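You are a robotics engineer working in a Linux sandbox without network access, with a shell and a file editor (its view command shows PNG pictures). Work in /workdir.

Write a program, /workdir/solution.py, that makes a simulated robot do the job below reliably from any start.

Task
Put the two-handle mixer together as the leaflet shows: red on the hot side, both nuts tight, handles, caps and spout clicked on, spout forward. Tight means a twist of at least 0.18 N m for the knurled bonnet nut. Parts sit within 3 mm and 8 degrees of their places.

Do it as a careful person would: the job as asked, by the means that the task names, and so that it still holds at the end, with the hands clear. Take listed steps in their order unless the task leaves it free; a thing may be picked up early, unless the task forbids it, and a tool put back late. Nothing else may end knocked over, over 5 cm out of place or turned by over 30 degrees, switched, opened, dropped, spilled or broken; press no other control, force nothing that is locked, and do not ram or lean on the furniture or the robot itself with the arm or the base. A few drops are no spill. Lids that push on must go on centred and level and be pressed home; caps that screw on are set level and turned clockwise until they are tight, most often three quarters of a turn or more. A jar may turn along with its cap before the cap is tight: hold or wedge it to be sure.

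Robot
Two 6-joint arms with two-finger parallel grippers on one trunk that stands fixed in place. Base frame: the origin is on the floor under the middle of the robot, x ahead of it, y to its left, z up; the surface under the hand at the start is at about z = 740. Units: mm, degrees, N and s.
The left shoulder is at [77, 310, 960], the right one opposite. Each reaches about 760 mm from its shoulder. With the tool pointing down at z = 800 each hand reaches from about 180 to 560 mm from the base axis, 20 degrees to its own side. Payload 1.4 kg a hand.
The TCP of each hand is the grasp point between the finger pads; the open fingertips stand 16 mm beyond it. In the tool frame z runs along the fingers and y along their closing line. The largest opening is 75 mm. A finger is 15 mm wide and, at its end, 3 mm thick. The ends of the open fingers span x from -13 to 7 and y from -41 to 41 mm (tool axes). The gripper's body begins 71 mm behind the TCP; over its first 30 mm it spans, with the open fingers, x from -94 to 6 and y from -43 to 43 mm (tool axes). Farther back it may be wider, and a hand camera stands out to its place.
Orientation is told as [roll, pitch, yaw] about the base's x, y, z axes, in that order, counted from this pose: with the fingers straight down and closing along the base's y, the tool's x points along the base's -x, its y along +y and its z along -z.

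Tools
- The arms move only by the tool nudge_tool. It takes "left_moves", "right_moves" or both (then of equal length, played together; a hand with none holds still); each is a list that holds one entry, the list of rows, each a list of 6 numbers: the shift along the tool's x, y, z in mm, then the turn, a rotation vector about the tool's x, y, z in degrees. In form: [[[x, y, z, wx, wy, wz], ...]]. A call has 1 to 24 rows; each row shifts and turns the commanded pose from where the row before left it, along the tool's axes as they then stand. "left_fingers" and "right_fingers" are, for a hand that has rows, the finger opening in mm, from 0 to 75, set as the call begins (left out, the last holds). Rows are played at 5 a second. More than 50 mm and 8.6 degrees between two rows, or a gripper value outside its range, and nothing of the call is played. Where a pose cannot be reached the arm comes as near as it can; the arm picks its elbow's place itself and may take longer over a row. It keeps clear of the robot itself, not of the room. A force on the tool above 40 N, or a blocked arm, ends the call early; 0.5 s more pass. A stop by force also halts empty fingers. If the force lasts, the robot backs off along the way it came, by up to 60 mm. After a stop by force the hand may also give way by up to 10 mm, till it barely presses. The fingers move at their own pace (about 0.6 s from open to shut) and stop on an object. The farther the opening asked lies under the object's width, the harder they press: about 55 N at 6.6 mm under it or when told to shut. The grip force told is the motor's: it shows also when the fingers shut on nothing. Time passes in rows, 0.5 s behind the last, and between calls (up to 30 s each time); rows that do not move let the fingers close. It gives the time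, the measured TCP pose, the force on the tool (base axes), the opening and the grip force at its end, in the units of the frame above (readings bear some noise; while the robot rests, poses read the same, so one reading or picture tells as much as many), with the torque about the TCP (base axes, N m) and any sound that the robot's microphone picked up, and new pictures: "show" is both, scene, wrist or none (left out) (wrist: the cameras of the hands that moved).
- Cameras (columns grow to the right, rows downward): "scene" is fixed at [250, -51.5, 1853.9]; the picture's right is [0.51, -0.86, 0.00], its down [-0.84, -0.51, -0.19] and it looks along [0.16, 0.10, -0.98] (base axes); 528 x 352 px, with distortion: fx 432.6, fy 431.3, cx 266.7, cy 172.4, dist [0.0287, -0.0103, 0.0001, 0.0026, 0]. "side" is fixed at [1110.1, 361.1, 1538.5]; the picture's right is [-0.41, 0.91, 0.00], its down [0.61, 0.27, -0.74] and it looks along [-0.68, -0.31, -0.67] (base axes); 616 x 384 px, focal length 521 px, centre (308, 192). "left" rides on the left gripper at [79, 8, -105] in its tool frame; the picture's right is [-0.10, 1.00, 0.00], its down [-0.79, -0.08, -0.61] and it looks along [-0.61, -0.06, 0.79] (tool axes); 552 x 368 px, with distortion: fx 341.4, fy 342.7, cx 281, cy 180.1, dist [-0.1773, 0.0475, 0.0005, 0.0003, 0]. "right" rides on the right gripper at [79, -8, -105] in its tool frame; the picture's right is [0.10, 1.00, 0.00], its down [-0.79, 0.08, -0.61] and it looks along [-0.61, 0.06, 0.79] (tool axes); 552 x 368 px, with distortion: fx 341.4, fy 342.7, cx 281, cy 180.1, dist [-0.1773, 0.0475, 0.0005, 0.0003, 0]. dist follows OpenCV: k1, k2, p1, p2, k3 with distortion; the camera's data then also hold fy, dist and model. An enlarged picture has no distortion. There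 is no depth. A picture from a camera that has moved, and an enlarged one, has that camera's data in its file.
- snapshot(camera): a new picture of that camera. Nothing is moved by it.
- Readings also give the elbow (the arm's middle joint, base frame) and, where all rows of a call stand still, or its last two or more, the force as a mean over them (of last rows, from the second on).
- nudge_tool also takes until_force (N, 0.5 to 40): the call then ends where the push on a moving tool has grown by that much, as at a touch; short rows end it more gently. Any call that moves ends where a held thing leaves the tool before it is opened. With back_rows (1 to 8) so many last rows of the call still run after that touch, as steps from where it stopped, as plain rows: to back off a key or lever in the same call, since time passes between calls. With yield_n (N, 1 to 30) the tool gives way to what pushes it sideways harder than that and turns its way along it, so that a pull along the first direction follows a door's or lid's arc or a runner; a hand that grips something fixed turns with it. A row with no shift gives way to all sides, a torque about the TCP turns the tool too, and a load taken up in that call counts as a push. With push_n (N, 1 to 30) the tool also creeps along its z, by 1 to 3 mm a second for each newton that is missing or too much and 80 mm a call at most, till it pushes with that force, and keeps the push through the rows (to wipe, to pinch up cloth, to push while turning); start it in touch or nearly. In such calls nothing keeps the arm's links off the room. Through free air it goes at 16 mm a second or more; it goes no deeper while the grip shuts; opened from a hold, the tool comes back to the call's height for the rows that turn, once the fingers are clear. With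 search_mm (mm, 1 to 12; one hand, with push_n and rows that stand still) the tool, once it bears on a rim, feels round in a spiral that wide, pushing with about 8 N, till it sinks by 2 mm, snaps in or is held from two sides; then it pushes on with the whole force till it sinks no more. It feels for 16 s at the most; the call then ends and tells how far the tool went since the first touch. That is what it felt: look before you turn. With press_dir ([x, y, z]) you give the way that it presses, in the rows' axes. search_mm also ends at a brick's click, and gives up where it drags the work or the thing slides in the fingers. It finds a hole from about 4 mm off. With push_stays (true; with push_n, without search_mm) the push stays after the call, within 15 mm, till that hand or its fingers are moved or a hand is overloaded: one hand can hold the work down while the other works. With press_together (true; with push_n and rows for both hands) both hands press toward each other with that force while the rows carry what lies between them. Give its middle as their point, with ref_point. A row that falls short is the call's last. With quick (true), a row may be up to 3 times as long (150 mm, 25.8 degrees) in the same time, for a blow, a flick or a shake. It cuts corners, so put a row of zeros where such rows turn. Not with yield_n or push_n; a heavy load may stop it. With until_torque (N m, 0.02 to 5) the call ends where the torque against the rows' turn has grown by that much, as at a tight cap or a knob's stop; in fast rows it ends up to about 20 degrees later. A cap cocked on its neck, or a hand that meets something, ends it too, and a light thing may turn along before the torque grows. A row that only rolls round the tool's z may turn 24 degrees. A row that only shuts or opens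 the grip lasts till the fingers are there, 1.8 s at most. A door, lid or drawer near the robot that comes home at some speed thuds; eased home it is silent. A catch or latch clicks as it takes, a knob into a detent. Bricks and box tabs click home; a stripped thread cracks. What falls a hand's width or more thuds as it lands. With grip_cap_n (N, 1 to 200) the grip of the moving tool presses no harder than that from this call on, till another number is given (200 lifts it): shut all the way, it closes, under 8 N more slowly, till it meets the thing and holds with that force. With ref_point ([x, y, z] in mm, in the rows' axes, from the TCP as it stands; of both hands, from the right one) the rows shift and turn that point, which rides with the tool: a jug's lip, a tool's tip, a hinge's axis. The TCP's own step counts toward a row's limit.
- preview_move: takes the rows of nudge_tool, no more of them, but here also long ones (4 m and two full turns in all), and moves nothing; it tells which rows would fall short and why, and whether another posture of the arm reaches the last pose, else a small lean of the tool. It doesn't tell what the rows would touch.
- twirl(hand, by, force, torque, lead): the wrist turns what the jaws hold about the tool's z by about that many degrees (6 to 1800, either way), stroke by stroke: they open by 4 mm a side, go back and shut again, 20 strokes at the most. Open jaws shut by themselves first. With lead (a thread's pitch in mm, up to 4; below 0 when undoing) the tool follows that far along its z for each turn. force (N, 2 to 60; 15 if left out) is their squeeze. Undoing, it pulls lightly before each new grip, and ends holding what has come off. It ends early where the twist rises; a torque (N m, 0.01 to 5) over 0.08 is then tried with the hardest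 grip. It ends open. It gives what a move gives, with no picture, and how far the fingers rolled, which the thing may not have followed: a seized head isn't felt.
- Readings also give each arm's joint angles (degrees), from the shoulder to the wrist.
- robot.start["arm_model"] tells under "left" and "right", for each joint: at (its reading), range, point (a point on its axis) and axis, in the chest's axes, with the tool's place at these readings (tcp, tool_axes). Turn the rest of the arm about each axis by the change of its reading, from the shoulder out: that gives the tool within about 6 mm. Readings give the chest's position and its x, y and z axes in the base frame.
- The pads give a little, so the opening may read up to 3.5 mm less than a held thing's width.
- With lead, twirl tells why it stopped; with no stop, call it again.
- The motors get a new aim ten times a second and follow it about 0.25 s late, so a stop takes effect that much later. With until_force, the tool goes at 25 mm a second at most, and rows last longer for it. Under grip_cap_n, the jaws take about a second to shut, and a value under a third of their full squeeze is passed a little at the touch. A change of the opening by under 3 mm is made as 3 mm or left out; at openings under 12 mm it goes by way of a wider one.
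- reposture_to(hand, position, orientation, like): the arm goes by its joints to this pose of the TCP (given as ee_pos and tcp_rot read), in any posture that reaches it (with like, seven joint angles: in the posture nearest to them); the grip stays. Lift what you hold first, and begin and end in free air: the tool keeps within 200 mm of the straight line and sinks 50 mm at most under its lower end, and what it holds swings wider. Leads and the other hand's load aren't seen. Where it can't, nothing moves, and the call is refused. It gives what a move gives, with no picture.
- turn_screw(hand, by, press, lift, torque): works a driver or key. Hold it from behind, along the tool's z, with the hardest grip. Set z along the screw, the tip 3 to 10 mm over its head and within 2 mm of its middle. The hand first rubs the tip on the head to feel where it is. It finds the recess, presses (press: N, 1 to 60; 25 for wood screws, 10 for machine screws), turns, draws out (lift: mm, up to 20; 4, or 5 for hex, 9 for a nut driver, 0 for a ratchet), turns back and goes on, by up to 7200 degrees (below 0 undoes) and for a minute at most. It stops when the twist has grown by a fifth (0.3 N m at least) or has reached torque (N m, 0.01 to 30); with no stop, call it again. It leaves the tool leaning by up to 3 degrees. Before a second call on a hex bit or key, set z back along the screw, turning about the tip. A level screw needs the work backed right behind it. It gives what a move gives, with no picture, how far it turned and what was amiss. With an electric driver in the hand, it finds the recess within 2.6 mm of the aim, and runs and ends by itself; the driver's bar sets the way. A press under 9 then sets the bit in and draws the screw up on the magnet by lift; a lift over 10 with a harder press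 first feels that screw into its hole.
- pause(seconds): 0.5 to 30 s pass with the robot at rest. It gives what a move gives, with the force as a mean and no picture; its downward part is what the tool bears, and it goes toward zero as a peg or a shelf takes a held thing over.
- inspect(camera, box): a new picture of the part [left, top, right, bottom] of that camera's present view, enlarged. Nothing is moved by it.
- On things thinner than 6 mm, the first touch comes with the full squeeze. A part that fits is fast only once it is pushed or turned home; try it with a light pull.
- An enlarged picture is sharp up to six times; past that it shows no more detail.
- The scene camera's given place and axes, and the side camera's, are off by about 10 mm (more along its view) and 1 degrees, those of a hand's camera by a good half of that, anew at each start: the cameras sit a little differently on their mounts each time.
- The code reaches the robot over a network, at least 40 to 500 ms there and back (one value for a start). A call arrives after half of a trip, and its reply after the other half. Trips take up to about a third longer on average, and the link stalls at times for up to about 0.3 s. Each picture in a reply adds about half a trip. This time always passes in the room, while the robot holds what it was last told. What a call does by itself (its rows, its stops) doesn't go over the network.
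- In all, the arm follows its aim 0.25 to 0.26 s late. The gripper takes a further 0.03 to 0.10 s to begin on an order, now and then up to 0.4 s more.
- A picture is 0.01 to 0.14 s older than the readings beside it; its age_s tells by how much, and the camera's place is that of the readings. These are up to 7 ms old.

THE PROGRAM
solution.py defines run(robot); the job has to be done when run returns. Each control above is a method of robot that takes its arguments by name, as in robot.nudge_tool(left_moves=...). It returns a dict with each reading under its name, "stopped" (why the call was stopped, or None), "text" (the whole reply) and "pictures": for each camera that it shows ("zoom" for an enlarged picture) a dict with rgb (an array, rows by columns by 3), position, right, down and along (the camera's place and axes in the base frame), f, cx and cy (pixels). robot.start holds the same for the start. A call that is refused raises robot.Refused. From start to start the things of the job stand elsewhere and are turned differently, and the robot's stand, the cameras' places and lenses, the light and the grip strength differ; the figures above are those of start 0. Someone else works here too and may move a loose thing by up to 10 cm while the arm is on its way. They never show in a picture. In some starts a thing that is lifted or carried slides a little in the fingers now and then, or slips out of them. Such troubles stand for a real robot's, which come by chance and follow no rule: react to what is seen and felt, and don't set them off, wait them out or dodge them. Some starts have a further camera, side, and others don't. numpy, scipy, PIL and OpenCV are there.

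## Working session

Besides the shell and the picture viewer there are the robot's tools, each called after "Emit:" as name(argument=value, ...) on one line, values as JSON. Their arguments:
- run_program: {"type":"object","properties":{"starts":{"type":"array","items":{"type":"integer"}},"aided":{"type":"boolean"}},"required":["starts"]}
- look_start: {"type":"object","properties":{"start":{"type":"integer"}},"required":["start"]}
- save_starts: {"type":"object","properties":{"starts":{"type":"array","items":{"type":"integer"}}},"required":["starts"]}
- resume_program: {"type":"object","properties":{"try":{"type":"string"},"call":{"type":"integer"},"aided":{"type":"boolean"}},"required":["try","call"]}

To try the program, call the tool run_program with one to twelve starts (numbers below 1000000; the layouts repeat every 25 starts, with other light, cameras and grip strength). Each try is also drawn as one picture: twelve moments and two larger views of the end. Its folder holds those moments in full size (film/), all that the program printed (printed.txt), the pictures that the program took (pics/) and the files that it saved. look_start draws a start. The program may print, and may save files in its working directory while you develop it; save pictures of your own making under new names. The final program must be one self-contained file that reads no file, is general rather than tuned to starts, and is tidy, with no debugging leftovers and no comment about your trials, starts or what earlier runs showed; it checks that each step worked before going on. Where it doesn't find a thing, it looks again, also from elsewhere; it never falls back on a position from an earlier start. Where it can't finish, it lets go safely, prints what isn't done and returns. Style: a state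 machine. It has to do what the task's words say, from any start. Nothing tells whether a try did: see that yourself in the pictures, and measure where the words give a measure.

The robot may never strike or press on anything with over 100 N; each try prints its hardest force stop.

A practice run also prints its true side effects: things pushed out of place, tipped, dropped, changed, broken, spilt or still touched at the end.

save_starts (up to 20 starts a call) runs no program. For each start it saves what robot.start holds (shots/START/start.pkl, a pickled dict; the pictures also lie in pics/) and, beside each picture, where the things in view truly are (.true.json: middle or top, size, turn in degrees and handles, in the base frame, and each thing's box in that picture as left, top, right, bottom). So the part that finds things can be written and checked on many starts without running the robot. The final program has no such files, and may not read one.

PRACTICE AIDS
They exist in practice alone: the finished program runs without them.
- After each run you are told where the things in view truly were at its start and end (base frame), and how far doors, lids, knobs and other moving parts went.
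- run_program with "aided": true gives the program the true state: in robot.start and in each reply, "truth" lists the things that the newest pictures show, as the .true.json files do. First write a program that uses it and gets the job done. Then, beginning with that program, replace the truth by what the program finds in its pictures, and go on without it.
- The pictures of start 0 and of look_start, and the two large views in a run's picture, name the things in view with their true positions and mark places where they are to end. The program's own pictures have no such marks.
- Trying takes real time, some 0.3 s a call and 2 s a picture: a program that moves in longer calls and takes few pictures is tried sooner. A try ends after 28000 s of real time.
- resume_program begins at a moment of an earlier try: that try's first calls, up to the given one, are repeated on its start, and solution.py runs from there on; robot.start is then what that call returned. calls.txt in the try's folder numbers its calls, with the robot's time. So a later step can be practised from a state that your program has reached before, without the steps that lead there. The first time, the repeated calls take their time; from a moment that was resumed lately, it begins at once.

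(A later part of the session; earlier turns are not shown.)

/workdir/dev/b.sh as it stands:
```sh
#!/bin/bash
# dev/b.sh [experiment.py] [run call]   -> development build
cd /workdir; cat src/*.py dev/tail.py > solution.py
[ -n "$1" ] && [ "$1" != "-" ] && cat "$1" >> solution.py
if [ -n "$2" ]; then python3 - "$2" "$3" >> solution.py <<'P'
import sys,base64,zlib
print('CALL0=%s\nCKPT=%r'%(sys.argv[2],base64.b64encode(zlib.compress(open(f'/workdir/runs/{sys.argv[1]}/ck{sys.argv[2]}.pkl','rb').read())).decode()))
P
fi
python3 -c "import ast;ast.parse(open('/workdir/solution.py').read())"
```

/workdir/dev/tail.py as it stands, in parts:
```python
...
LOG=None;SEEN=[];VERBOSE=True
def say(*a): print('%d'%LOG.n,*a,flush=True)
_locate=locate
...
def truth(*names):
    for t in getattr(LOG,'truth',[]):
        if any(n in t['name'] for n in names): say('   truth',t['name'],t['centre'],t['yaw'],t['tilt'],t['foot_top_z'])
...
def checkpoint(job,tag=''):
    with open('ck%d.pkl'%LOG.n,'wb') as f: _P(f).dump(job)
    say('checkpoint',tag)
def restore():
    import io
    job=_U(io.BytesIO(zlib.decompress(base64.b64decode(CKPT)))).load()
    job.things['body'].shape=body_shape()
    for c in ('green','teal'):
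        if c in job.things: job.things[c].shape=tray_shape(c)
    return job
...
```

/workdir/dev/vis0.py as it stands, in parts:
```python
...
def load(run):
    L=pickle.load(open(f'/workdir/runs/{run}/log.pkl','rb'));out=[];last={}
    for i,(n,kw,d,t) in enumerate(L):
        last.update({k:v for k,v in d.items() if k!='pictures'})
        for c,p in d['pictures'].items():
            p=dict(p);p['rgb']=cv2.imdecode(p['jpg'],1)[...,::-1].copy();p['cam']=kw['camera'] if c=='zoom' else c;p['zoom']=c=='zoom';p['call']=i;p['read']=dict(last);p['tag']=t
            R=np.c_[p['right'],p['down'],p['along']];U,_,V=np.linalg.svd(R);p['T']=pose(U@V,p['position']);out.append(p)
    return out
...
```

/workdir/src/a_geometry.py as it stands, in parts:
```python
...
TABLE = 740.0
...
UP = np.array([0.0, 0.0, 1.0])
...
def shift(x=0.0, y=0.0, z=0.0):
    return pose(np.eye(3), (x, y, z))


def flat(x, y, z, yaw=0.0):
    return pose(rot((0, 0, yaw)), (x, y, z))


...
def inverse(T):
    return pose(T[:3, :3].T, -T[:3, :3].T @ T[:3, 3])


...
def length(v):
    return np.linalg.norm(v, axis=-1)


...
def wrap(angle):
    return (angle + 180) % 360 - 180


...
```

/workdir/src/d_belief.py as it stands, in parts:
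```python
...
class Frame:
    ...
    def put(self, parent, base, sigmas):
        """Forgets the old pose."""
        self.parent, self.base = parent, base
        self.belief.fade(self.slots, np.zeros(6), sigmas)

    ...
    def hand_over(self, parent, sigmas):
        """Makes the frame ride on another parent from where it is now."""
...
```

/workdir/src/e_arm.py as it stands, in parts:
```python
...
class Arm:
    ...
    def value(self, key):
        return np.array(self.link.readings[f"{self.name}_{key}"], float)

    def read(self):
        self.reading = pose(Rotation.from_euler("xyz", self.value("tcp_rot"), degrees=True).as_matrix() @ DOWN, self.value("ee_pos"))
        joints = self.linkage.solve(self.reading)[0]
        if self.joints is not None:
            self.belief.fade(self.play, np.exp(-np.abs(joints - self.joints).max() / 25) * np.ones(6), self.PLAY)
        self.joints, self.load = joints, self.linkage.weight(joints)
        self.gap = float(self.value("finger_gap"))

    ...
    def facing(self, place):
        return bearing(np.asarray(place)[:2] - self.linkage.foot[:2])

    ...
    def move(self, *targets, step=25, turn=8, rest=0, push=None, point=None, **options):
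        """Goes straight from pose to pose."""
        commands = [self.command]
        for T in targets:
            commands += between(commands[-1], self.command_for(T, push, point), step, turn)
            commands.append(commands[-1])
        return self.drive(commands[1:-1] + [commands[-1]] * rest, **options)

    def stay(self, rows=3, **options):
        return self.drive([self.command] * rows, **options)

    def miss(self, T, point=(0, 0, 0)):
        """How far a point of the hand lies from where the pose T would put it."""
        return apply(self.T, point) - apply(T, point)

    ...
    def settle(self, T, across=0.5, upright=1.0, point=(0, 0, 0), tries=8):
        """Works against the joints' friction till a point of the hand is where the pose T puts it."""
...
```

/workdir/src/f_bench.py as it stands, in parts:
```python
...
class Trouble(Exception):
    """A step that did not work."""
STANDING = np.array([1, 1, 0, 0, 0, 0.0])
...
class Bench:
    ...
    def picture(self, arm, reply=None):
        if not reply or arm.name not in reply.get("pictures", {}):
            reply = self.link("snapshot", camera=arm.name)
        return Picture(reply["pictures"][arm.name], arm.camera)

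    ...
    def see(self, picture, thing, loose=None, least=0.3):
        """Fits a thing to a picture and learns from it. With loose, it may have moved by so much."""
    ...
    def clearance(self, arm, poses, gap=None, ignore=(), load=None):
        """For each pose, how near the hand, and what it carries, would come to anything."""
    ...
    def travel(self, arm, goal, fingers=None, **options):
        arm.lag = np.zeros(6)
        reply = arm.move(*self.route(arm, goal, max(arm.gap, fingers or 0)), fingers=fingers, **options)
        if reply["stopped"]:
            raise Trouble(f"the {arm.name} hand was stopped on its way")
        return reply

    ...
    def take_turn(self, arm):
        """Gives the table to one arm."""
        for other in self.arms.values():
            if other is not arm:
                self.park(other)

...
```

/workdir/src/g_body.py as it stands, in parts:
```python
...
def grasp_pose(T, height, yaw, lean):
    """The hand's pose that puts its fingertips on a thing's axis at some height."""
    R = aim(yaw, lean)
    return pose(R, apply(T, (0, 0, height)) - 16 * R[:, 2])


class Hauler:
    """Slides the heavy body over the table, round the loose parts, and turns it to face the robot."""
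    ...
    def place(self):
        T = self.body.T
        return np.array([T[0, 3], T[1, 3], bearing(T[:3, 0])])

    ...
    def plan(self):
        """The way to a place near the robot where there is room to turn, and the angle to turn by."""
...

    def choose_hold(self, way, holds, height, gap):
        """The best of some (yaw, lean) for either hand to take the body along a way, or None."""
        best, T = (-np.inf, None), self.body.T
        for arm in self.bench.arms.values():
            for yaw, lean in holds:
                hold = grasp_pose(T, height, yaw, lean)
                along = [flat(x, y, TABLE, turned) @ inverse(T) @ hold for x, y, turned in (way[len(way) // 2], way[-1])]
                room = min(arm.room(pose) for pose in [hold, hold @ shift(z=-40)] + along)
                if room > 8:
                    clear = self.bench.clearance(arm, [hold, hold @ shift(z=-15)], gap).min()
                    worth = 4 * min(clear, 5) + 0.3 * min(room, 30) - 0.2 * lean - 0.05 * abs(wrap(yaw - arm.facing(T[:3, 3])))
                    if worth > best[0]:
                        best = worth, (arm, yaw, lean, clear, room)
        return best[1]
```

View /workdir/tmp/a.png

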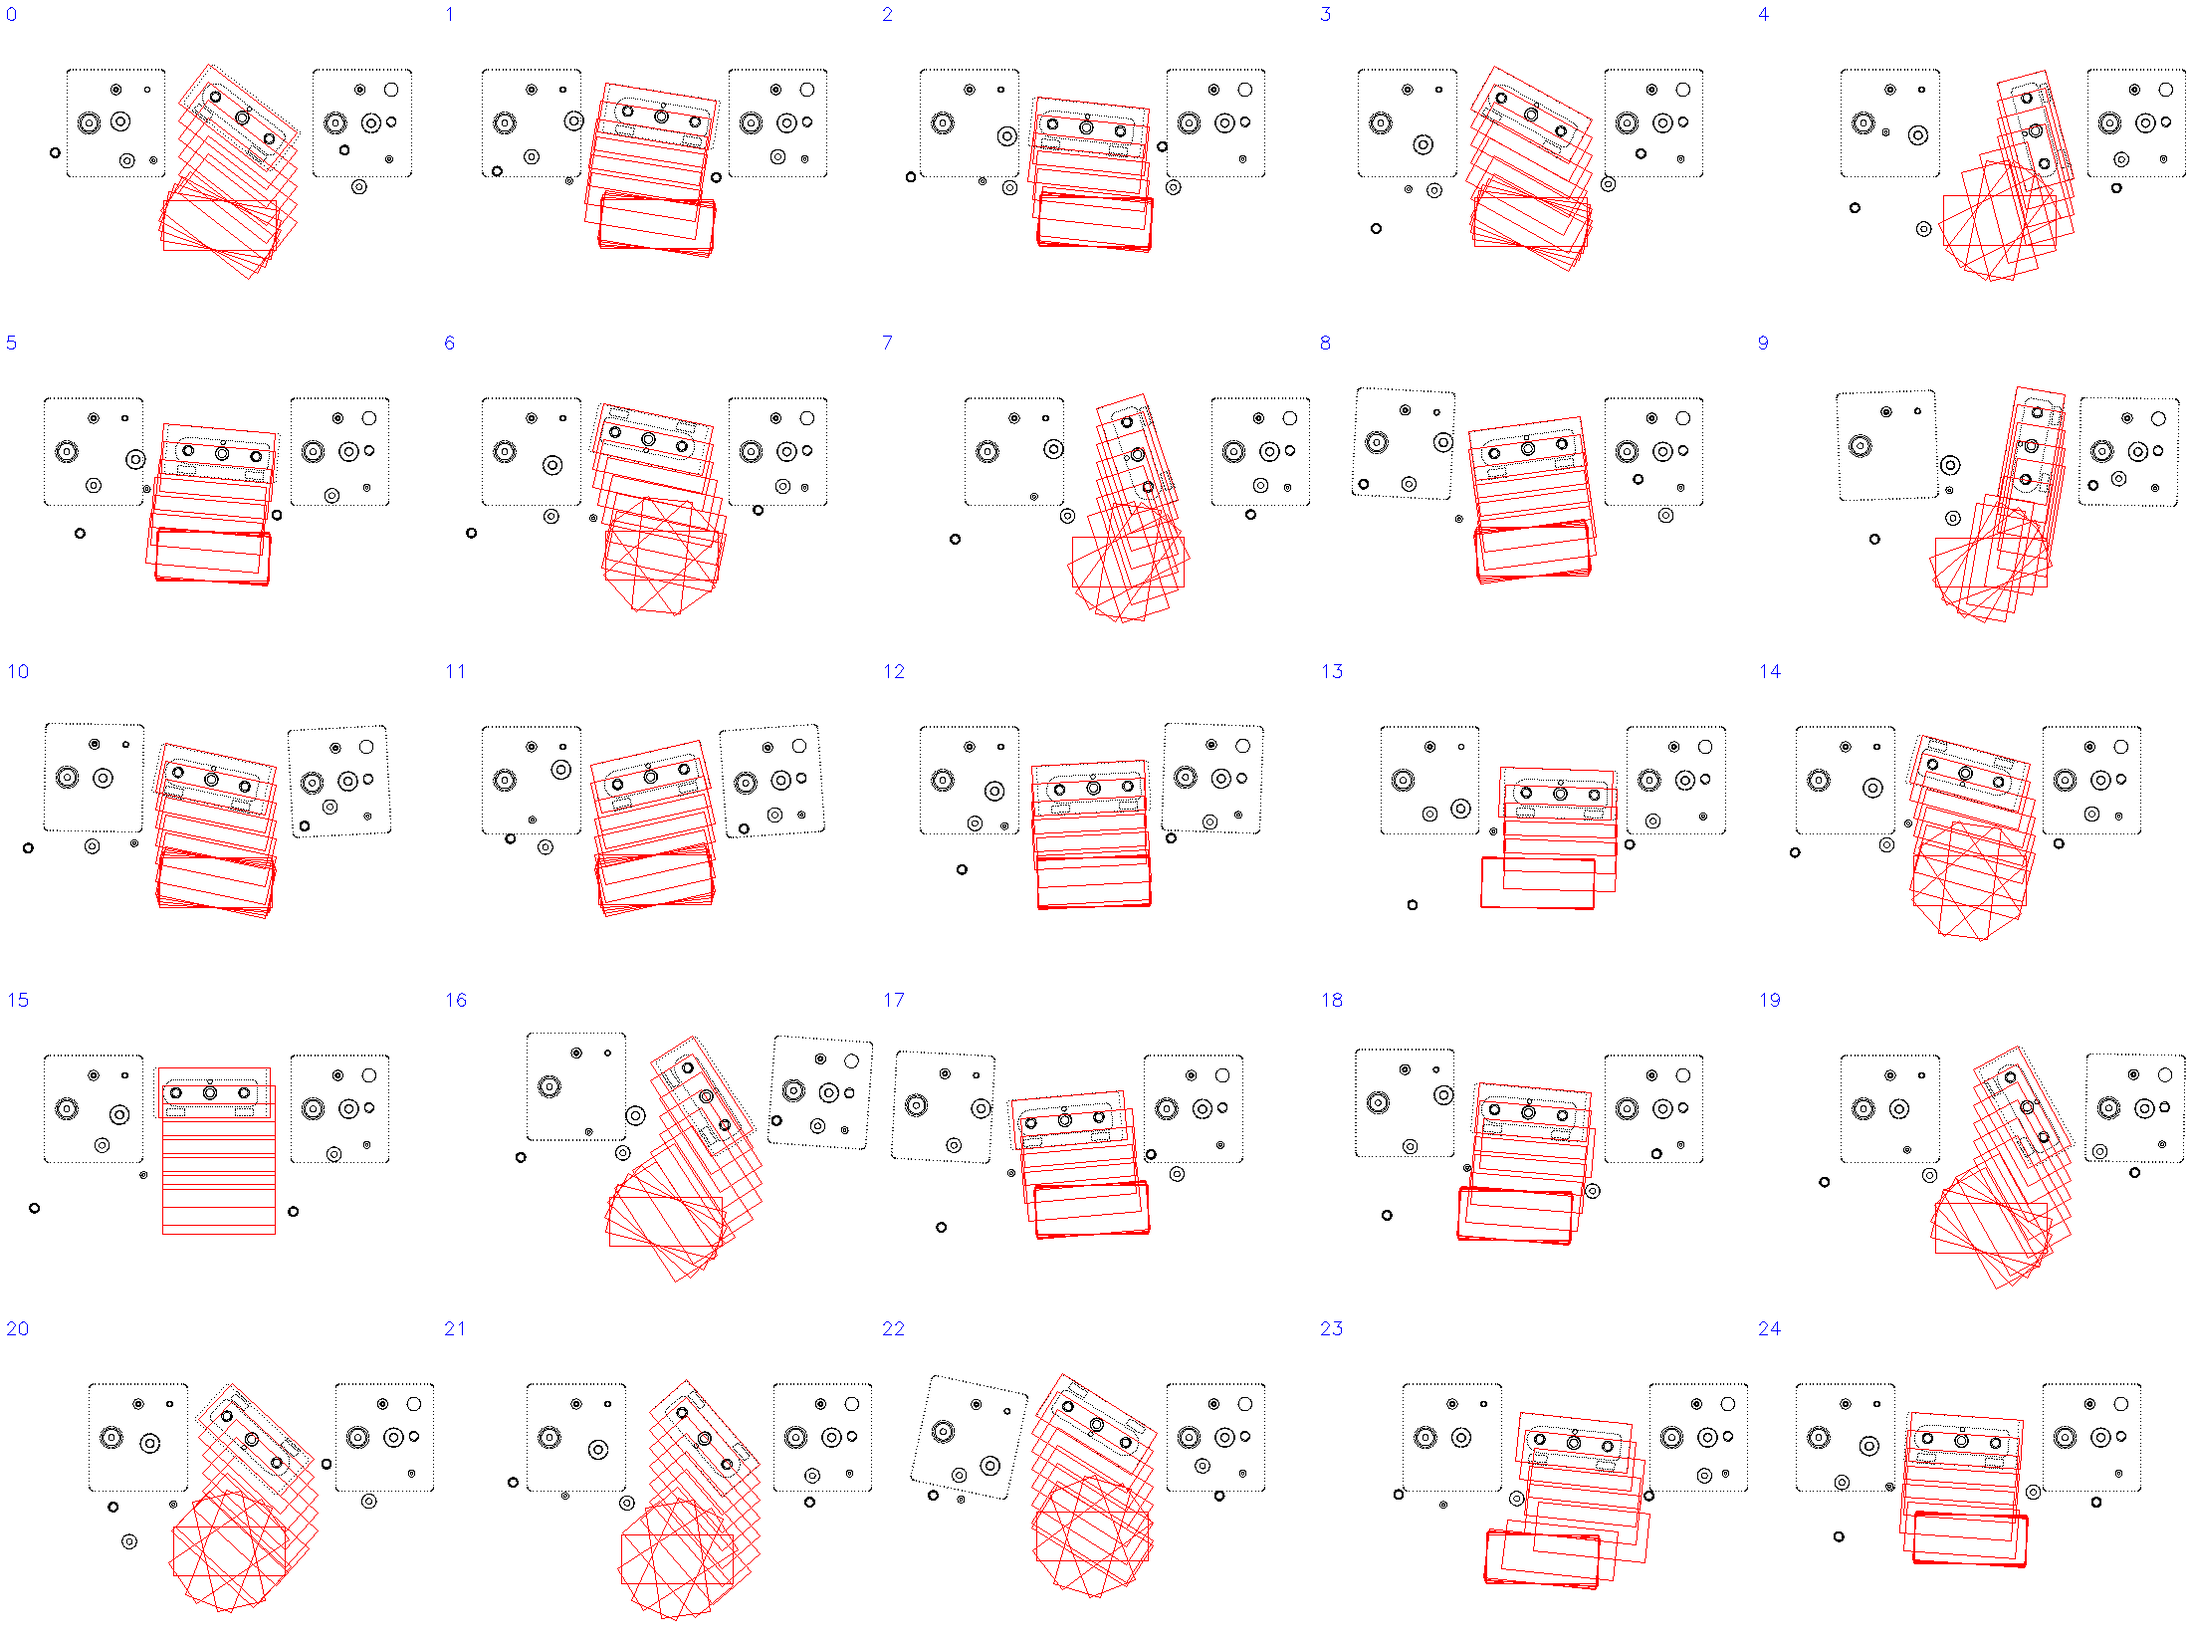

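```bash
cd /workdir; python3 - <<'E'
s=open('src/g_body.py').read()
s=s[:s.index('    def choose_hold')]
s+='''    def choose_hold(self, way, holds, height, gap):
        """The best of some (yaw, lean) for either hand to take the body along a way."""
        best, T = (-np.inf, None), self.body.T
        for arm in self.bench.arms.values():
            for yaw, lean in holds:
                hold = grasp_pose(T, height, yaw, lean)
                along = [flat(x, y, TABLE, turned) @ inverse(T) @ hold for x, y, turned in (way[len(way) // 2], way[-1])]
                room = min(arm.room(each) for each in [hold, hold @ shift(z=-40)] + along)
                if room > 8:
                    clear = self.bench.clearance(arm, [hold, hold @ shift(z=-15)], gap).min()
                    worth = 4 * min(clear, 5) + 0.3 * min(room, 30) - 0.2 * lean - 0.05 * abs(wrap(yaw - arm.facing(T[:3, 3])))
                    if worth > best[0]:
                        best = worth, (arm, inverse(T) @ hold)
        if best[1] is None:
            raise Trouble("the body is out of reach")
        return best[1]

    def slide(self, arm, way):
        """Takes the gripped body along a way, pushing just as hard as its friction asks."""
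        grip, push = inverse(self.body.T) @ arm.T, np.zeros(6)
        for x, y, yaw in way:
            for _ in range(8):
                reply = arm.move(flat(x, y, TABLE, yaw) @ grip, push=push, point=self.body.T[:3, 3] + 30 * UP, step=12)
                behind = np.array([x, y, yaw]) - self.place
                behind[2] = wrap(behind[2])
                push[[0, 1, 5]] += (0.2, 0.2, 0.05) * behind
                dbg('slide', self.place.round(1), behind.round(1), push.round(2), arm.T[2, 3].round(1), arm.value('contact_force'), arm.gap)
                if reply["stopped"] or length(push[:2]) > 24 or abs(push[5]) > 2.2:
                    return False
                if length(behind[:2]) < 7 and abs(behind[2]) < 5:
                    break
        return True

    def shove(self, way, holds, height, gap):
        bench, body = self.bench, self.body
        arm, grip = self.choose_hold(way, holds, height, gap)
        bench.take_turn(arm)
        bench.close_in(arm, body, lambda: body.T @ grip, gap)
        arm.stay(4, fingers=0, grip_cap_n=200)
        body.hand_over(arm, np.zeros(6))
        self.slide(arm, way)
        x, y, yaw = self.place
        arm.move(arm.T, rest=2)
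        body.put(None, flat(x, y, TABLE, yaw), [4, 4, 0, 0, 0, 8])
        arm.stay(3, fingers=gap)
        reply = arm.move(arm.T @ shift(z=-60), rest=2, show="wrist")
        bench.see(bench.picture(arm, reply), body)

    def draw_near(self):
        way, turn = self.plan()
        self.shove(way, [(yaw, lean) for yaw in range(-120, 121, 10) for lean in range(0, 46, 8)], 58, 50)

    def square_up(self):
        way, turn = self.plan()
        start, end = self.place, way[-1] + (0, 0, turn)
        way = np.linspace(start, end, math.ceil(max(abs(turn) / 6, length(end[:2] - start[:2]) / 10)) + 1)
        self.shove(way, [(start[2] + 180 * k, 0) for k in range(2)], 41, 75)
'''
open('src/g_body.py','w').write(s)
s=open('src/f_bench.py').read()
s+='''
    def close_in(self, arm, thing, hold, gap, back=45):
        """Brings the open fingers round a thing; hold() gives their pose from what is known of it."""
        reply = self.travel(arm, hold() @ shift(z=-back), gap, rest=2, show="wrist")
        if not self.see(self.picture(arm, reply), thing, 8 * STANDING):
            raise Trouble(f"the {thing.name} is not where it was")
        T = hold()
        for depth in (-back + 10, -12, 0):
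            arm.move(T @ shift(z=depth), step=8)
            arm.settle(T @ shift(z=depth), 1.0, 1.5, (0, 0, 16), 4)
            dbg('close_in', depth, arm.miss(T @ shift(z=depth), (0, 0, 16)))
'''
open('src/f_bench.py','w').write(s)
s=open('dev/tail.py').read()
s=s.replace("def say(*a)","def dbg(*a): say('  ',*a)\ndef say(*a)")
open('dev/tail.py','w').write(s)
E
cat > dev/x2.py <<'E'
def main(R):
    b=restore();h=Hauler(b)
    h.draw_near();truth('body');say(h.place);checkpoint(b)
    h.square_up();truth('body');say(h.place);checkpoint(b)
E
dev/b.sh dev/x2.py 014_start0 13
```

```text
(no output)
```

Emit:
resume_program(try="014_start0", call=13, aided=true)

```text
start 0: the program ran to its end; ended at 130 s after 80 calls; force stops 0; side effects: none; picture: runs/015_start0/film.png
truly, at the start (base frame, mm): faucet body middle [537.0, -52.0, 783.0], turned -128.0 degrees; rubber seat middle [442.0, 146.0, 749.0], turned -10.0 degrees; hot cartridge middle [600.0, 230.0, 775.0], turned -90.0 degrees; cover bell middle [525.0, 290.0, 768.0], turned -90.0 degrees; rubber seat middle [445.0, -380.0, 749.0], turned -90.0 degrees; cold cartridge middle [600.0, -315.0, 775.0], turned -90.0 degrees; cover bell middle [525.0, -260.0, 768.0], turned -90.0 degrees; drain lift rod middle [600.0, 160.0, 794.0], turned -90.0 degrees; knurled bonnet nut middle [441.0, 205.0, 752.0], turned 18.0 degrees; red banded handle middle [529.0, 220.0, 759.0], turned 28.0 degrees; hot index cap middle [459.0, 366.0, 748.0], turned 37.0 degrees; knurled bonnet nut middle [383.0, -313.0, 748.0], turned 151.0 degrees; blue banded handle middle [525.0, -340.0, 759.0], turned -90.0 degrees; cold index cap middle [465.0, -280.0, 752.0], turned 140.0 degrees; faucet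 spout middle [564.0, -385.0, 801.0], turned -90.0 degrees; faucet fittings tray middle [525.0, -320.0, 754.0], turned -90.0 degrees
truly, at the end (base frame, mm): faucet body middle [300.0, -6.0, 783.0], turned -90.0 degrees; rubber seat middle [442.0, 146.0, 749.0], turned -10.0 degrees; hot cartridge middle [600.0, 230.0, 775.0], turned -90.0 degrees; cover bell middle [525.0, 290.0, 768.0], turned -90.0 degrees; rubber seat middle [445.0, -380.0, 749.0], turned -90.0 degrees; cold cartridge middle [600.0, -315.0, 775.0], turned -90.0 degrees; cover bell middle [525.0, -260.0, 768.0], turned -90.0 degrees; drain lift rod middle [600.0, 160.0, 794.0], turned -90.0 degrees; knurled bonnet nut middle [441.0, 205.0, 752.0], turned 18.0 degrees; red banded handle middle [529.0, 220.0, 759.0], turned 28.0 degrees; hot index cap middle [459.0, 366.0, 748.0], turned 37.0 degrees; knurled bonnet nut middle [383.0, -313.0, 748.0], turned 151.0 degrees; blue banded handle middle [525.0, -340.0, 759.0], turned -90.0 degrees; cold index cap middle [465.0, -280.0, 752.0], turned 140.0 degrees; faucet spout middle [564.0, -385.0, 801.0], turned -90.0 degrees; faucet tray middle [525.0, 230.0, 754.0], turned -90.0 degrees
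.9 [10.3  2.6  1.4] 59.9
   [77] nudge_tool: stops so far: 1
77    slide [ 380.   -19.5 -106.9] [-1.7 -7.9 -3.8] [-2.14  1.23  0.    0.    0.    0.35] 795.6 [7.7 2.1 0.8] 59.9
   [78] nudge_tool: stops so far: 1
78    slide [ 379.3  -21.  -107. ] [-1.  -6.4 -3.7] [-2.33 -0.05  0.    0.    0.    0.16] 796.0 [8.3 4.2 0.4] 59.9
   [79] nudge_tool: stops so far: 1
79    slide [ 378.2  -21.2 -106.8] [-9.3 -3.7 -1.6] [-4.19 -0.8   0.    0.    0.    0.08] 797.1 [13.6  6.4  0.3] 59.9
   [80] nudge_tool: stops so far: 1
80    slide [ 377.7  -21.8 -106.8] [-8.7 -3.2 -1.6] [-5.93 -1.43  0.    0.    0.    0.  ] 796.7 [ 6.5 -0.1 -0.1] 59.9
   [81] nudge_tool: stops so far: 1
81    slide [ 375.9  -22.3 -107.1] [-6.9 -2.6 -1.3] [-7.32 -1.95  0.    0.    0.   -0.06] 797.0 [11.8  5.1 -0.1] 59.9
   [82] nudge_tool: stops so far: 1
82    slide [ 371.1  -24.  -108.1] [-2.1 -0.9 -0.3] [-7.75 -2.13  0.    0.    0.   -0.08] 796.1 [10.9  5.4  0.1] 59.9
   [83] nudge_tool: stops so far: 1
83    slide [ 361.7  -25.6 -108.4] [-2.1  3.2  2.3] [-8.17 -1.49  0.    0.    0.    0.04] 795.4 [ 5.  -2.6  2.5] 59.9
   [84] nudge_tool: stops so far: 1
84    slide [ 348.8  -22.7 -105.8] [1.4 2.8 2. ] [-7.9  -0.94  0.    0.    0.    0.14] 795.7 [11.6  2.1  0.7] 59.9
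   [85] nudge_tool: stops so far: 1
85    slide [ 339.3  -18.6 -102.6] [1.5 1.2 1.1] [-7.59 -0.7   0.    0.    0.    0.19] 795.8 [11.2  3.   0.4] 59.9
   [86] nudge_tool: stops so far: 1
86    slide [ 330.3  -15.1 -100.1] [1.2 0.2 0.9] [-7.36 -0.66  0.    0.    0.    0.24] 796.4 [15.4  5.4 -0.2] 59.9
   [87] nudge_tool: stops so far: 1
87    slide [321.1 -11.3 -96.8] [ 0.9 -1.1 -0.1] [-7.17 -0.88  0.    0.    0.    0.23] 796.4 [15.6  5.7 -0.4] 59.9
   [88] nudge_tool: stops so far: 1
88    slide [310.6  -8.3 -94.2] [ 2.1 -1.6 -0.4] [-6.74 -1.2   0.    0.    0.    0.21] 796.6 [10.2  2.  -0.3] 59.9
   [89] nudge_tool: stops so far: 1
89    slide [305.7  -6.8 -92.7] [-2.4 -0.7  0.4] [-7.21 -1.33  0.    0.    0.    0.23] 797.6 [13.   6.7 -0.9] 59.9
   [90] nudge_tool: stops so far: 1
90    slide [289.6  -3.8 -89.4] [ 4.3 -1.1 -0.6] [-6.35 -1.55  0.    0.    0.    0.2 ] 796.9 [10.9  2.9  0. ] 59.9
   [91] nudge_tool: stops so far: 1
   [92] nudge_tool: stops so far: 1
   [93] nudge_tool: stops so far: 1
93   see body  ok 0.51 off [-1.8  4.2  2.5 -0.3  0.7 -0.3] moved [ 0.8  2.6  0.   0.   0.  -0.4] sur 21 0.3s
93    truth faucet body [300.0, -6.0, 783.0] -90.0 0 [740.0, 826.0]
93 [292.2   -4.56 -89.75]
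93 checkpoint 
calls 93 real 115 s
```

```bash
cd /workdir; grep -v 'stops so far: 1$' runs/015_start0/printed.txt | cut -c1-260 | head -90
```

```text
14   see body  ok 0.50 off [-0.2 -0.9 -0.5  0.2  0.1 -0.1] moved [-0.   0.1  0.   0.   0.   0.1] sur 4 0.3s
16    close_in -35 [ 0.55 -0.02  1.38]
18    close_in -12 [ 0.34  0.06 -0.22]
23    close_in 0 [-0.02 -0.98 -2.92]
25    slide [ 533.3  -50.3 -128. ] [1.4 8.  0.2] [0.28 1.59 0.   0.   0.   0.01] 809.1 [-9.3 -8.   2. ] 29.2
26    slide [ 532.6  -48.8 -128.3] [2.1 6.4 0.5] [0.69 2.86 0.   0.   0.   0.03] 810.0 [-1.2 -3.8  1.3] 29.2
27    slide [ 533.9  -47.  -129. ] [-9.2  4.6  1.1] [-1.14  3.78  0.    0.    0.    0.09] 810.4 [12.3  4.6 -0.2] 28.9
28    slide [ 533.1  -45.8 -128.9] [-8.4  3.5  1.1] [-2.83  4.47  0.    0.    0.    0.14] 810.2 [ 8.7 -4.   0.3] 28.9
29    slide [ 531.8  -45.4 -128.9] [-7.1  3.1  1. ] [-4.25  5.08  0.    0.    0.    0.19] 809.3 [ -5.6 -10.5   0.9] 28.9
30    slide [ 531.5  -44.7 -128.7] [-6.8  2.3  0.9] [-5.62  5.55  0.    0.    0.    0.24] 809.9 [ 9.3 -4.6  0.8] 28.9
31    slide [ 527.5  -42.1 -128.2] [-2.8 -0.3  0.4] [-6.18  5.48  0.    0.    0.    0.26] 809.5 [ 5.  -7.9 -0.1] 28.9
32    slide [ 521.9  -38.4 -127.4] [-7.2 -4.  -0.4] [-7.61  4.68  0.    0.    0.    0.24] 809.3 [10.8 -2.9  0.9] 28.9
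33    slide [ 515.8  -36.9 -126.7] [-1.1 -5.5 -1.2] [-7.83  3.59  0.    0.    0.    0.18] 808.4 [-1.4 -9.1 -0.3] 28.9
34    slide [ 508.7  -34.8 -126.2] [-4.1 -7.6 -1.6] [-8.64  2.07  0.    0.    0.    0.1 ] 809.0 [12.3  0.3  0.5] 28.9
35    slide [ 505.1  -36.  -126.1] [-0.4 -6.4 -1.7] [-8.73  0.8   0.    0.    0.    0.01] 808.3 [10.6  2.7  1.6] 28.9
36    slide [ 495.5  -35.6 -125.8] [-0.9 -6.8 -2.1] [-8.9  -0.55  0.    0.    0.   -0.09] 808.5 [12.1  3.2  1.4] 28.9
37    slide [ 486.   -36.8 -126.4] [-1.3 -5.6 -1.4] [-9.16 -1.66  0.    0.    0.   -0.16] 808.6 [15.5  4.9  0. ] 28.9
38    slide [ 476.5  -39.2 -126.8] [-1.8 -3.2 -1.1] [-9.52 -2.31  0.    0.    0.   -0.22] 808.5 [13.5  3.8  0.6] 28.9
39    slide [ 467.6  -41.3 -127.6] [-2.9 -1.1 -0.2] [-10.1   -2.53   0.     0.     0.    -0.23] 808.5 [11.6  4.1  1.4] 28.9
40    slide [ 453.8  -42.9 -128.1] [0.9 0.6 0.3] [-9.93 -2.42  0.    0.    0.   -0.21] 808.8 [15.2  5.   0.2] 28.9
41    slide [ 446.9  -43.7 -128.3] [-2.2  1.3  0.5] [-10.37  -2.17   0.     0.     0.    -0.19] 808.7 [12.6  4.4  1.2] 28.9
   [42] nudge_tool: stops so far: 1 | stopped in row 2 (right hand): the arm was blocked; the commanded pose is now the measured one
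42    slide [ 443.   -43.7 -129.4] [-8.3  1.4  1.6] [-12.03  -1.9    0.     0.     0.    -0.11] 810.4 [-0.5 -1.  -0.4] 28.9
45   see body  ok 0.49 off [-1.2  3.6  1.4  0.1  0.3  2.5] moved [0.3 1.5 0.  0.  0.  2.6] sur 3 0.4s
45    truth faucet body [449.0, -46.0, 783.0] -127.0 0 [740.0, 826.0]
45 [ 443.94  -44.91 -126.86]
45 checkpoint 
46   see body  ok 0.53 off [-1.   0.7  0.5 -0.4 -0.   0. ] moved [-0.2  0.3  0.   0.   0.  -0.2] sur 4 0.2s
51    close_in -35 [ 0.1   0.42 -0.21]
54    close_in -12 [-0.11  0.12 -0.44]
58    close_in 0 [-0.53 -0.81 -1.3 ]
60    slide [ 443.7  -45.3 -127.1] [0.3 0.4 0.3] [0.06 0.07 0.   0.   0.   0.01] 795.5 [-9.1 -7.   0. ] 59.9
61    slide [ 442.9  -43.  -126.6] [-8.3  0.6  2.1] [-1.61  0.19  0.    0.    0.    0.12] 796.0 [ 0.2 -3.9  1.8] 59.9
62    slide [ 441.6  -42.3 -126.5] [-7.1 -0.2  2. ] [-3.03  0.15  0.    0.    0.    0.22] 796.1 [ 4.3 -0.5  0.8] 59.9
63    slide [ 441.2  -42.  -126.4] [-6.7 -0.4  1.9] [-4.36  0.07  0.    0.    0.    0.31] 796.5 [13.2  4.6 -0.9] 59.9
64    slide [ 435.   -34.3 -122.3] [-9.8 -5.6  0.1] [-6.32 -1.05  0.    0.    0.    0.32] 796.0 [ 1.9 -5.7  0.9] 59.9
65    slide [ 434.3  -35.2 -122.2] [-9.1 -4.8 -0. ] [-8.14 -2.01  0.    0.    0.    0.32] 795.7 [ 2.7 -2.9  1.5] 59.9
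66    slide [ 428.5  -36.7 -122.3] [-3.3 -3.2  0.1] [-8.81 -2.65  0.    0.    0.    0.32] 795.3 [ 5.1 -1.7  0. ] 59.9
67    slide [ 416.9  -38.8 -121.1] [-1.1  1.4  1.2] [-9.03 -2.37  0.    0.    0.    0.38] 795.9 [20.5  6.3  5.5] 59.9
68    slide [ 407.4  -39.7 -119.6] [-1.   4.8  2. ] [-9.23 -1.41  0.    0.    0.    0.48] 795.3 [16.2  4.2  1. ] 60.2
69    slide [ 393.5  -38.5 -117.3] [3.5 6.1 2. ] [-8.52 -0.18  0.    0.    0.    0.58] 794.8 [ 4.4 -7.2  2.3] 60.2
70    slide [ 388.   -37.8 -115.6] [9.1 5.4 0.3] [-6.71  0.89  0.    0.    0.    0.59] 794.9 [ 1.8 -5.2  1.8] 59.9
71    slide [ 388.6  -37.4 -115.7] [8.4 5.  0.4] [-5.02  1.89  0.    0.    0.    0.61] 795.3 [ 6.7 -1.2 -0.1] 59.9
72    slide [ 389.1  -37.2 -115.8] [7.9 4.8 0.5] [-3.43  2.85  0.    0.    0.    0.63] 795.0 [-3.2 -7.1 -0.1] 59.9
73    slide [ 389.9  -36.6 -115.8] [7.2 4.2 0.5] [-2.    3.69  0.    0.    0.    0.66] 795.3 [-4.6 -9.6  0.9] 59.9
74    slide [ 391.7  -35.4 -115.9] [5.4 3.  0.6] [-0.93  4.29  0.    0.    0.    0.69] 795.1 [-1.8 -7.4 -0.6] 59.9
75    slide [ 390.2  -31.1 -113.9] [-2.5  1.2  0.9] [-1.42  4.54  0.    0.    0.    0.73] 795.0 [ -1.7 -11.2   3.1] 59.9
76    slide [ 380.2  -18.7 -106.9] [-1.9 -8.7 -3.8] [-1.79  2.81  0.    0.    0.    0.54] 795.9 [10.3  2.6  1.4] 59.9
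77    slide [ 380.   -19.5 -106.9] [-1.7 -7.9 -3.8] [-2.14  1.23  0.    0.    0.    0.35] 795.6 [7.7 2.1 0.8] 59.9
78    slide [ 379.3  -21.  -107. ] [-1.  -6.4 -3.7] [-2.33 -0.05  0.    0.    0.    0.16] 796.0 [8.3 4.2 0.4] 59.9
79    slide [ 378.2  -21.2 -106.8] [-9.3 -3.7 -1.6] [-4.19 -0.8   0.    0.    0.    0.08] 797.1 [13.6  6.4  0.3] 59.9
80    slide [ 377.7  -21.8 -106.8] [-8.7 -3.2 -1.6] [-5.93 -1.43  0.    0.    0.    0.  ] 796.7 [ 6.5 -0.1 -0.1] 59.9
81    slide [ 375.9  -22.3 -107.1] [-6.9 -2.6 -1.3] [-7.32 -1.95  0.    0.    0.   -0.06] 797.0 [11.8  5.1 -0.1] 59.9
82    slide [ 371.1  -24.  -108.1] [-2.1 -0.9 -0.3] [-7.75 -2.13  0.    0.    0.   -0.08] 796.1 [10.9  5.4  0.1] 59.9
83    slide [ 361.7  -25.6 -108.4] [-2.1  3.2  2.3] [-8.17 -1.49  0.    0.    0.    0.04] 795.4 [ 5.  -2.6  2.5] 59.9
84    slide [ 348.8  -22.7 -105.8] [1.4 2.8 2. ] [-7.9  -0.94  0.    0.    0.    0.14] 795.7 [11.6  2.1  0.7] 59.9
85    slide [ 339.3  -18.6 -102.6] [1.5 1.2 1.1] [-7.59 -0.7   0.    0.    0.    0.19] 795.8 [11.2  3.   0.4] 59.9
86    slide [ 330.3  -15.1 -100.1] [1.2 0.2 0.9] [-7.36 -0.66  0.    0.    0.    0.24] 796.4 [15.4  5.4 -0.2] 59.9
87    slide [321.1 -11.3 -96.8] [ 0.9 -1.1 -0.1] [-7.17 -0.88  0.    0.    0.    0.23] 796.4 [15.6  5.7 -0.4] 59.9
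88    slide [310.6  -8.3 -94.2] [ 2.1 -1.6 -0.4] [-6.74 -1.2   0.    0.    0.    0.21] 796.6 [10.2  2.  -0.3] 59.9
89    slide [305.7  -6.8 -92.7] [-2.4 -0.7  0.4] [-7.21 -1.33  0.    0.    0.    0.23] 797.6 [13.   6.7 -0.9] 59.9
90    slide [289.6  -3.8 -89.4] [ 4.3 -1.1 -0.6] [-6.35 -1.55  0.    0.    0.    0.2 ] 796.9 [10.9  2.9  0. ] 59.9
93   see body  ok 0.51 off [-1.8  4.2  2.5 -0.3  0.7 -0.3] moved [ 0.8  2.6  0.   0.   0.  -0.4] sur 21 0.3s
93    truth faucet body [300.0, -6.0, 783.0] -90.0 0 [740.0, 826.0]
93 [292.2   -4.56 -89.75]
93 checkpoint 
calls 93 real 115 s
```

View /workdir/runs/015_start0/film.png

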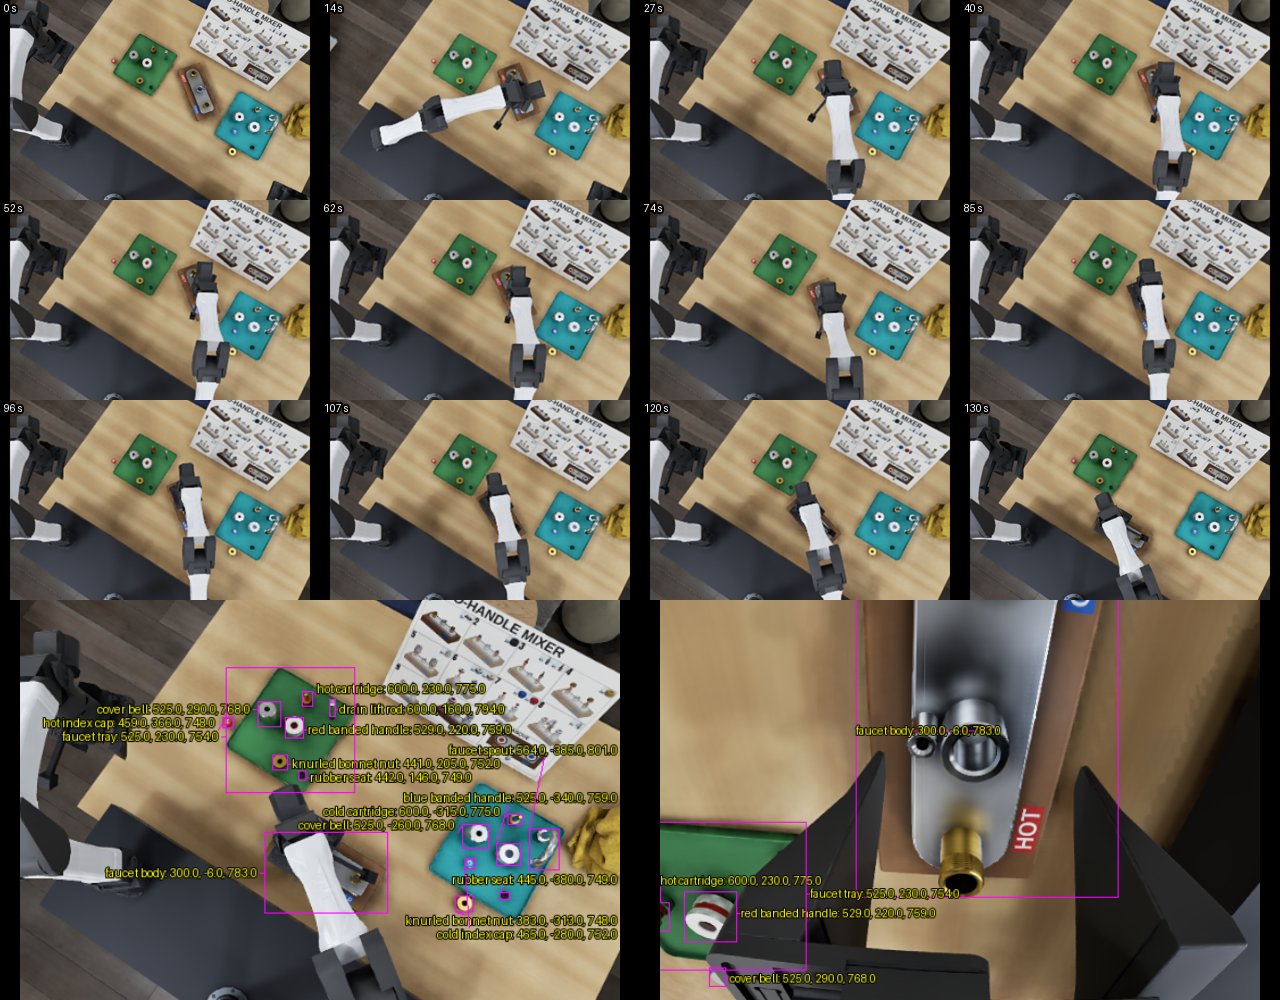

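```bash
cd /workdir; cat > dev/lg.py <<'E'
import pickle,sys,numpy as np
np.set_printoptions(precision=1,suppress=True,linewidth=220)
L=pickle.load(open(f'/workdir/runs/{sys.argv[1]}/log.pkl','rb'));a,b=int(sys.argv[2]),int(sys.argv[3])
for n,name,kw,r in L:
    if a<=n<=b:
        s='left' if 'left_moves' in kw or kw.get('hand')=='left' else 'right'
        rows=kw.get(s+'_moves',[[]])[0]
        if s+'_ee_pos' not in r: print(n,name,kw);continue
        print(n,name,s[0],len(rows),np.sum(rows,0) if rows else '',{k:v for k,v in kw.items() if 'moves' not in k},'t',r['clock'],r[s+'_ee_pos'],r[s+'_tcp_rot'],'F',r[s+'_contact_force'],'M',r[s+'_wrist_torque'],r[s+'_finger_gap'],r[s+'_gripper_force'],r.get('stopped'),[k for k in r if not k.startswith(('left','right','chest','clock','stopped','truth'))])
E
python3 dev/lg.py 015_start0 36 44; sed -n 38,46p runs/015_start0/calls.txt | cut -c1-300
```

```text
36 nudge_tool r 2 [12.3 -9.3 -0.7  2.1  0.7  0.6] {} t 64.4 [489.1, -34.5, 811.1] [4.7, -24.2, 4.7] F [12.1, 3.2, 1.4] M [-0.53, -0.37, 0.05] 28.9 55.3 None []
37 nudge_tool r 2 [ 13.  -10.   -0.4   2.3   0.8   0.6] {} t 65.7 [479.8, -35.5, 811.1] [4.6, -23.9, 4.1] F [15.5, 4.9, 0.0] M [-0.2, 0.0, 0.24] 28.9 55.4 None []
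38 nudge_tool r 2 [13.6 -8.2 -0.4  1.9  0.9  0.4] {} t 66.7 [470.2, -37.7, 810.8] [4.5, -23.9, 3.8] F [13.5, 3.8, 0.6] M [-0.28, -0.43, 0.2] 28.9 55.1 None []
39 nudge_tool r 2 [13.7 -5.1 -0.6  1.3  0.9  0.3] {} t 67.8 [461.2, -39.6, 810.7] [4.4, -23.9, 3.0] F [11.6, 4.1, 1.4] M [-0.18, -0.45, 0.18] 28.9 54.7 None []
40 nudge_tool r 2 [14.8 -2.2 -0.9  0.6  1.1 -0. ] {} t 68.9 [448.0, -41.1, 810.8] [4.3, -23.3, 2.5] F [15.2, 5.0, 0.2] M [-0.02, -0.25, 0.2] 28.9 55.3 None []
41 nudge_tool r 1 [ 8.2  1.1 -1.2 -0.1 -0.4 -0.1] {} t 69.8 [441.1, -41.8, 810.6] [4.3, -23.2, 2.3] F [12.6, 4.4, 1.2] M [-0.21, -0.33, 0.09] 28.9 54.6 None []
42 nudge_tool r 2 [12.9  1.4 -1.3 -0.2  0.6 -0.2] {} t 71.3 [436.2, -42.1, 812.3] [4.6, -24.0, 1.1] F [-0.5, -1.0, -0.4] M [0.3, -0.33, -0.03] 28.9 54.8 stopped in row 2 (right hand): the arm was blocked; the commanded pose is now the measured one ['stops so far']
43 nudge_tool r 3 [ 0.  -0.1  0.   0.   0.  -0. ] {} t 72.6 [435.8, -42.1, 812.1] [4.6, -23.9, 1.1] F [1.6, 1.3, -0.1] M [0.15, -0.07, 0.03] 28.9 55.0 None ['stops so far']
44 nudge_tool r 3 [0. 0. 0. 0. 0. 0.] {'right_fingers': 50.0} t 74.1 [435.2, -41.7, 812.3] [5.0, -23.7, 1.1] F [2.7, 0.9, 1.3] M [-0.02, -0.02, -0.02] 50.0 0.1 None ['stops so far']
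38 66.7 s nudge_tool
39 67.8 s nudge_tool
40 68.9 s nudge_tool
41 69.8 s nudge_tool
42 71.3 s nudge_tool
43 72.6 s nudge_tool
44 74.1 s nudge_tool
45 75.8 s nudge_tool
46 79.3 s nudge_tool
```

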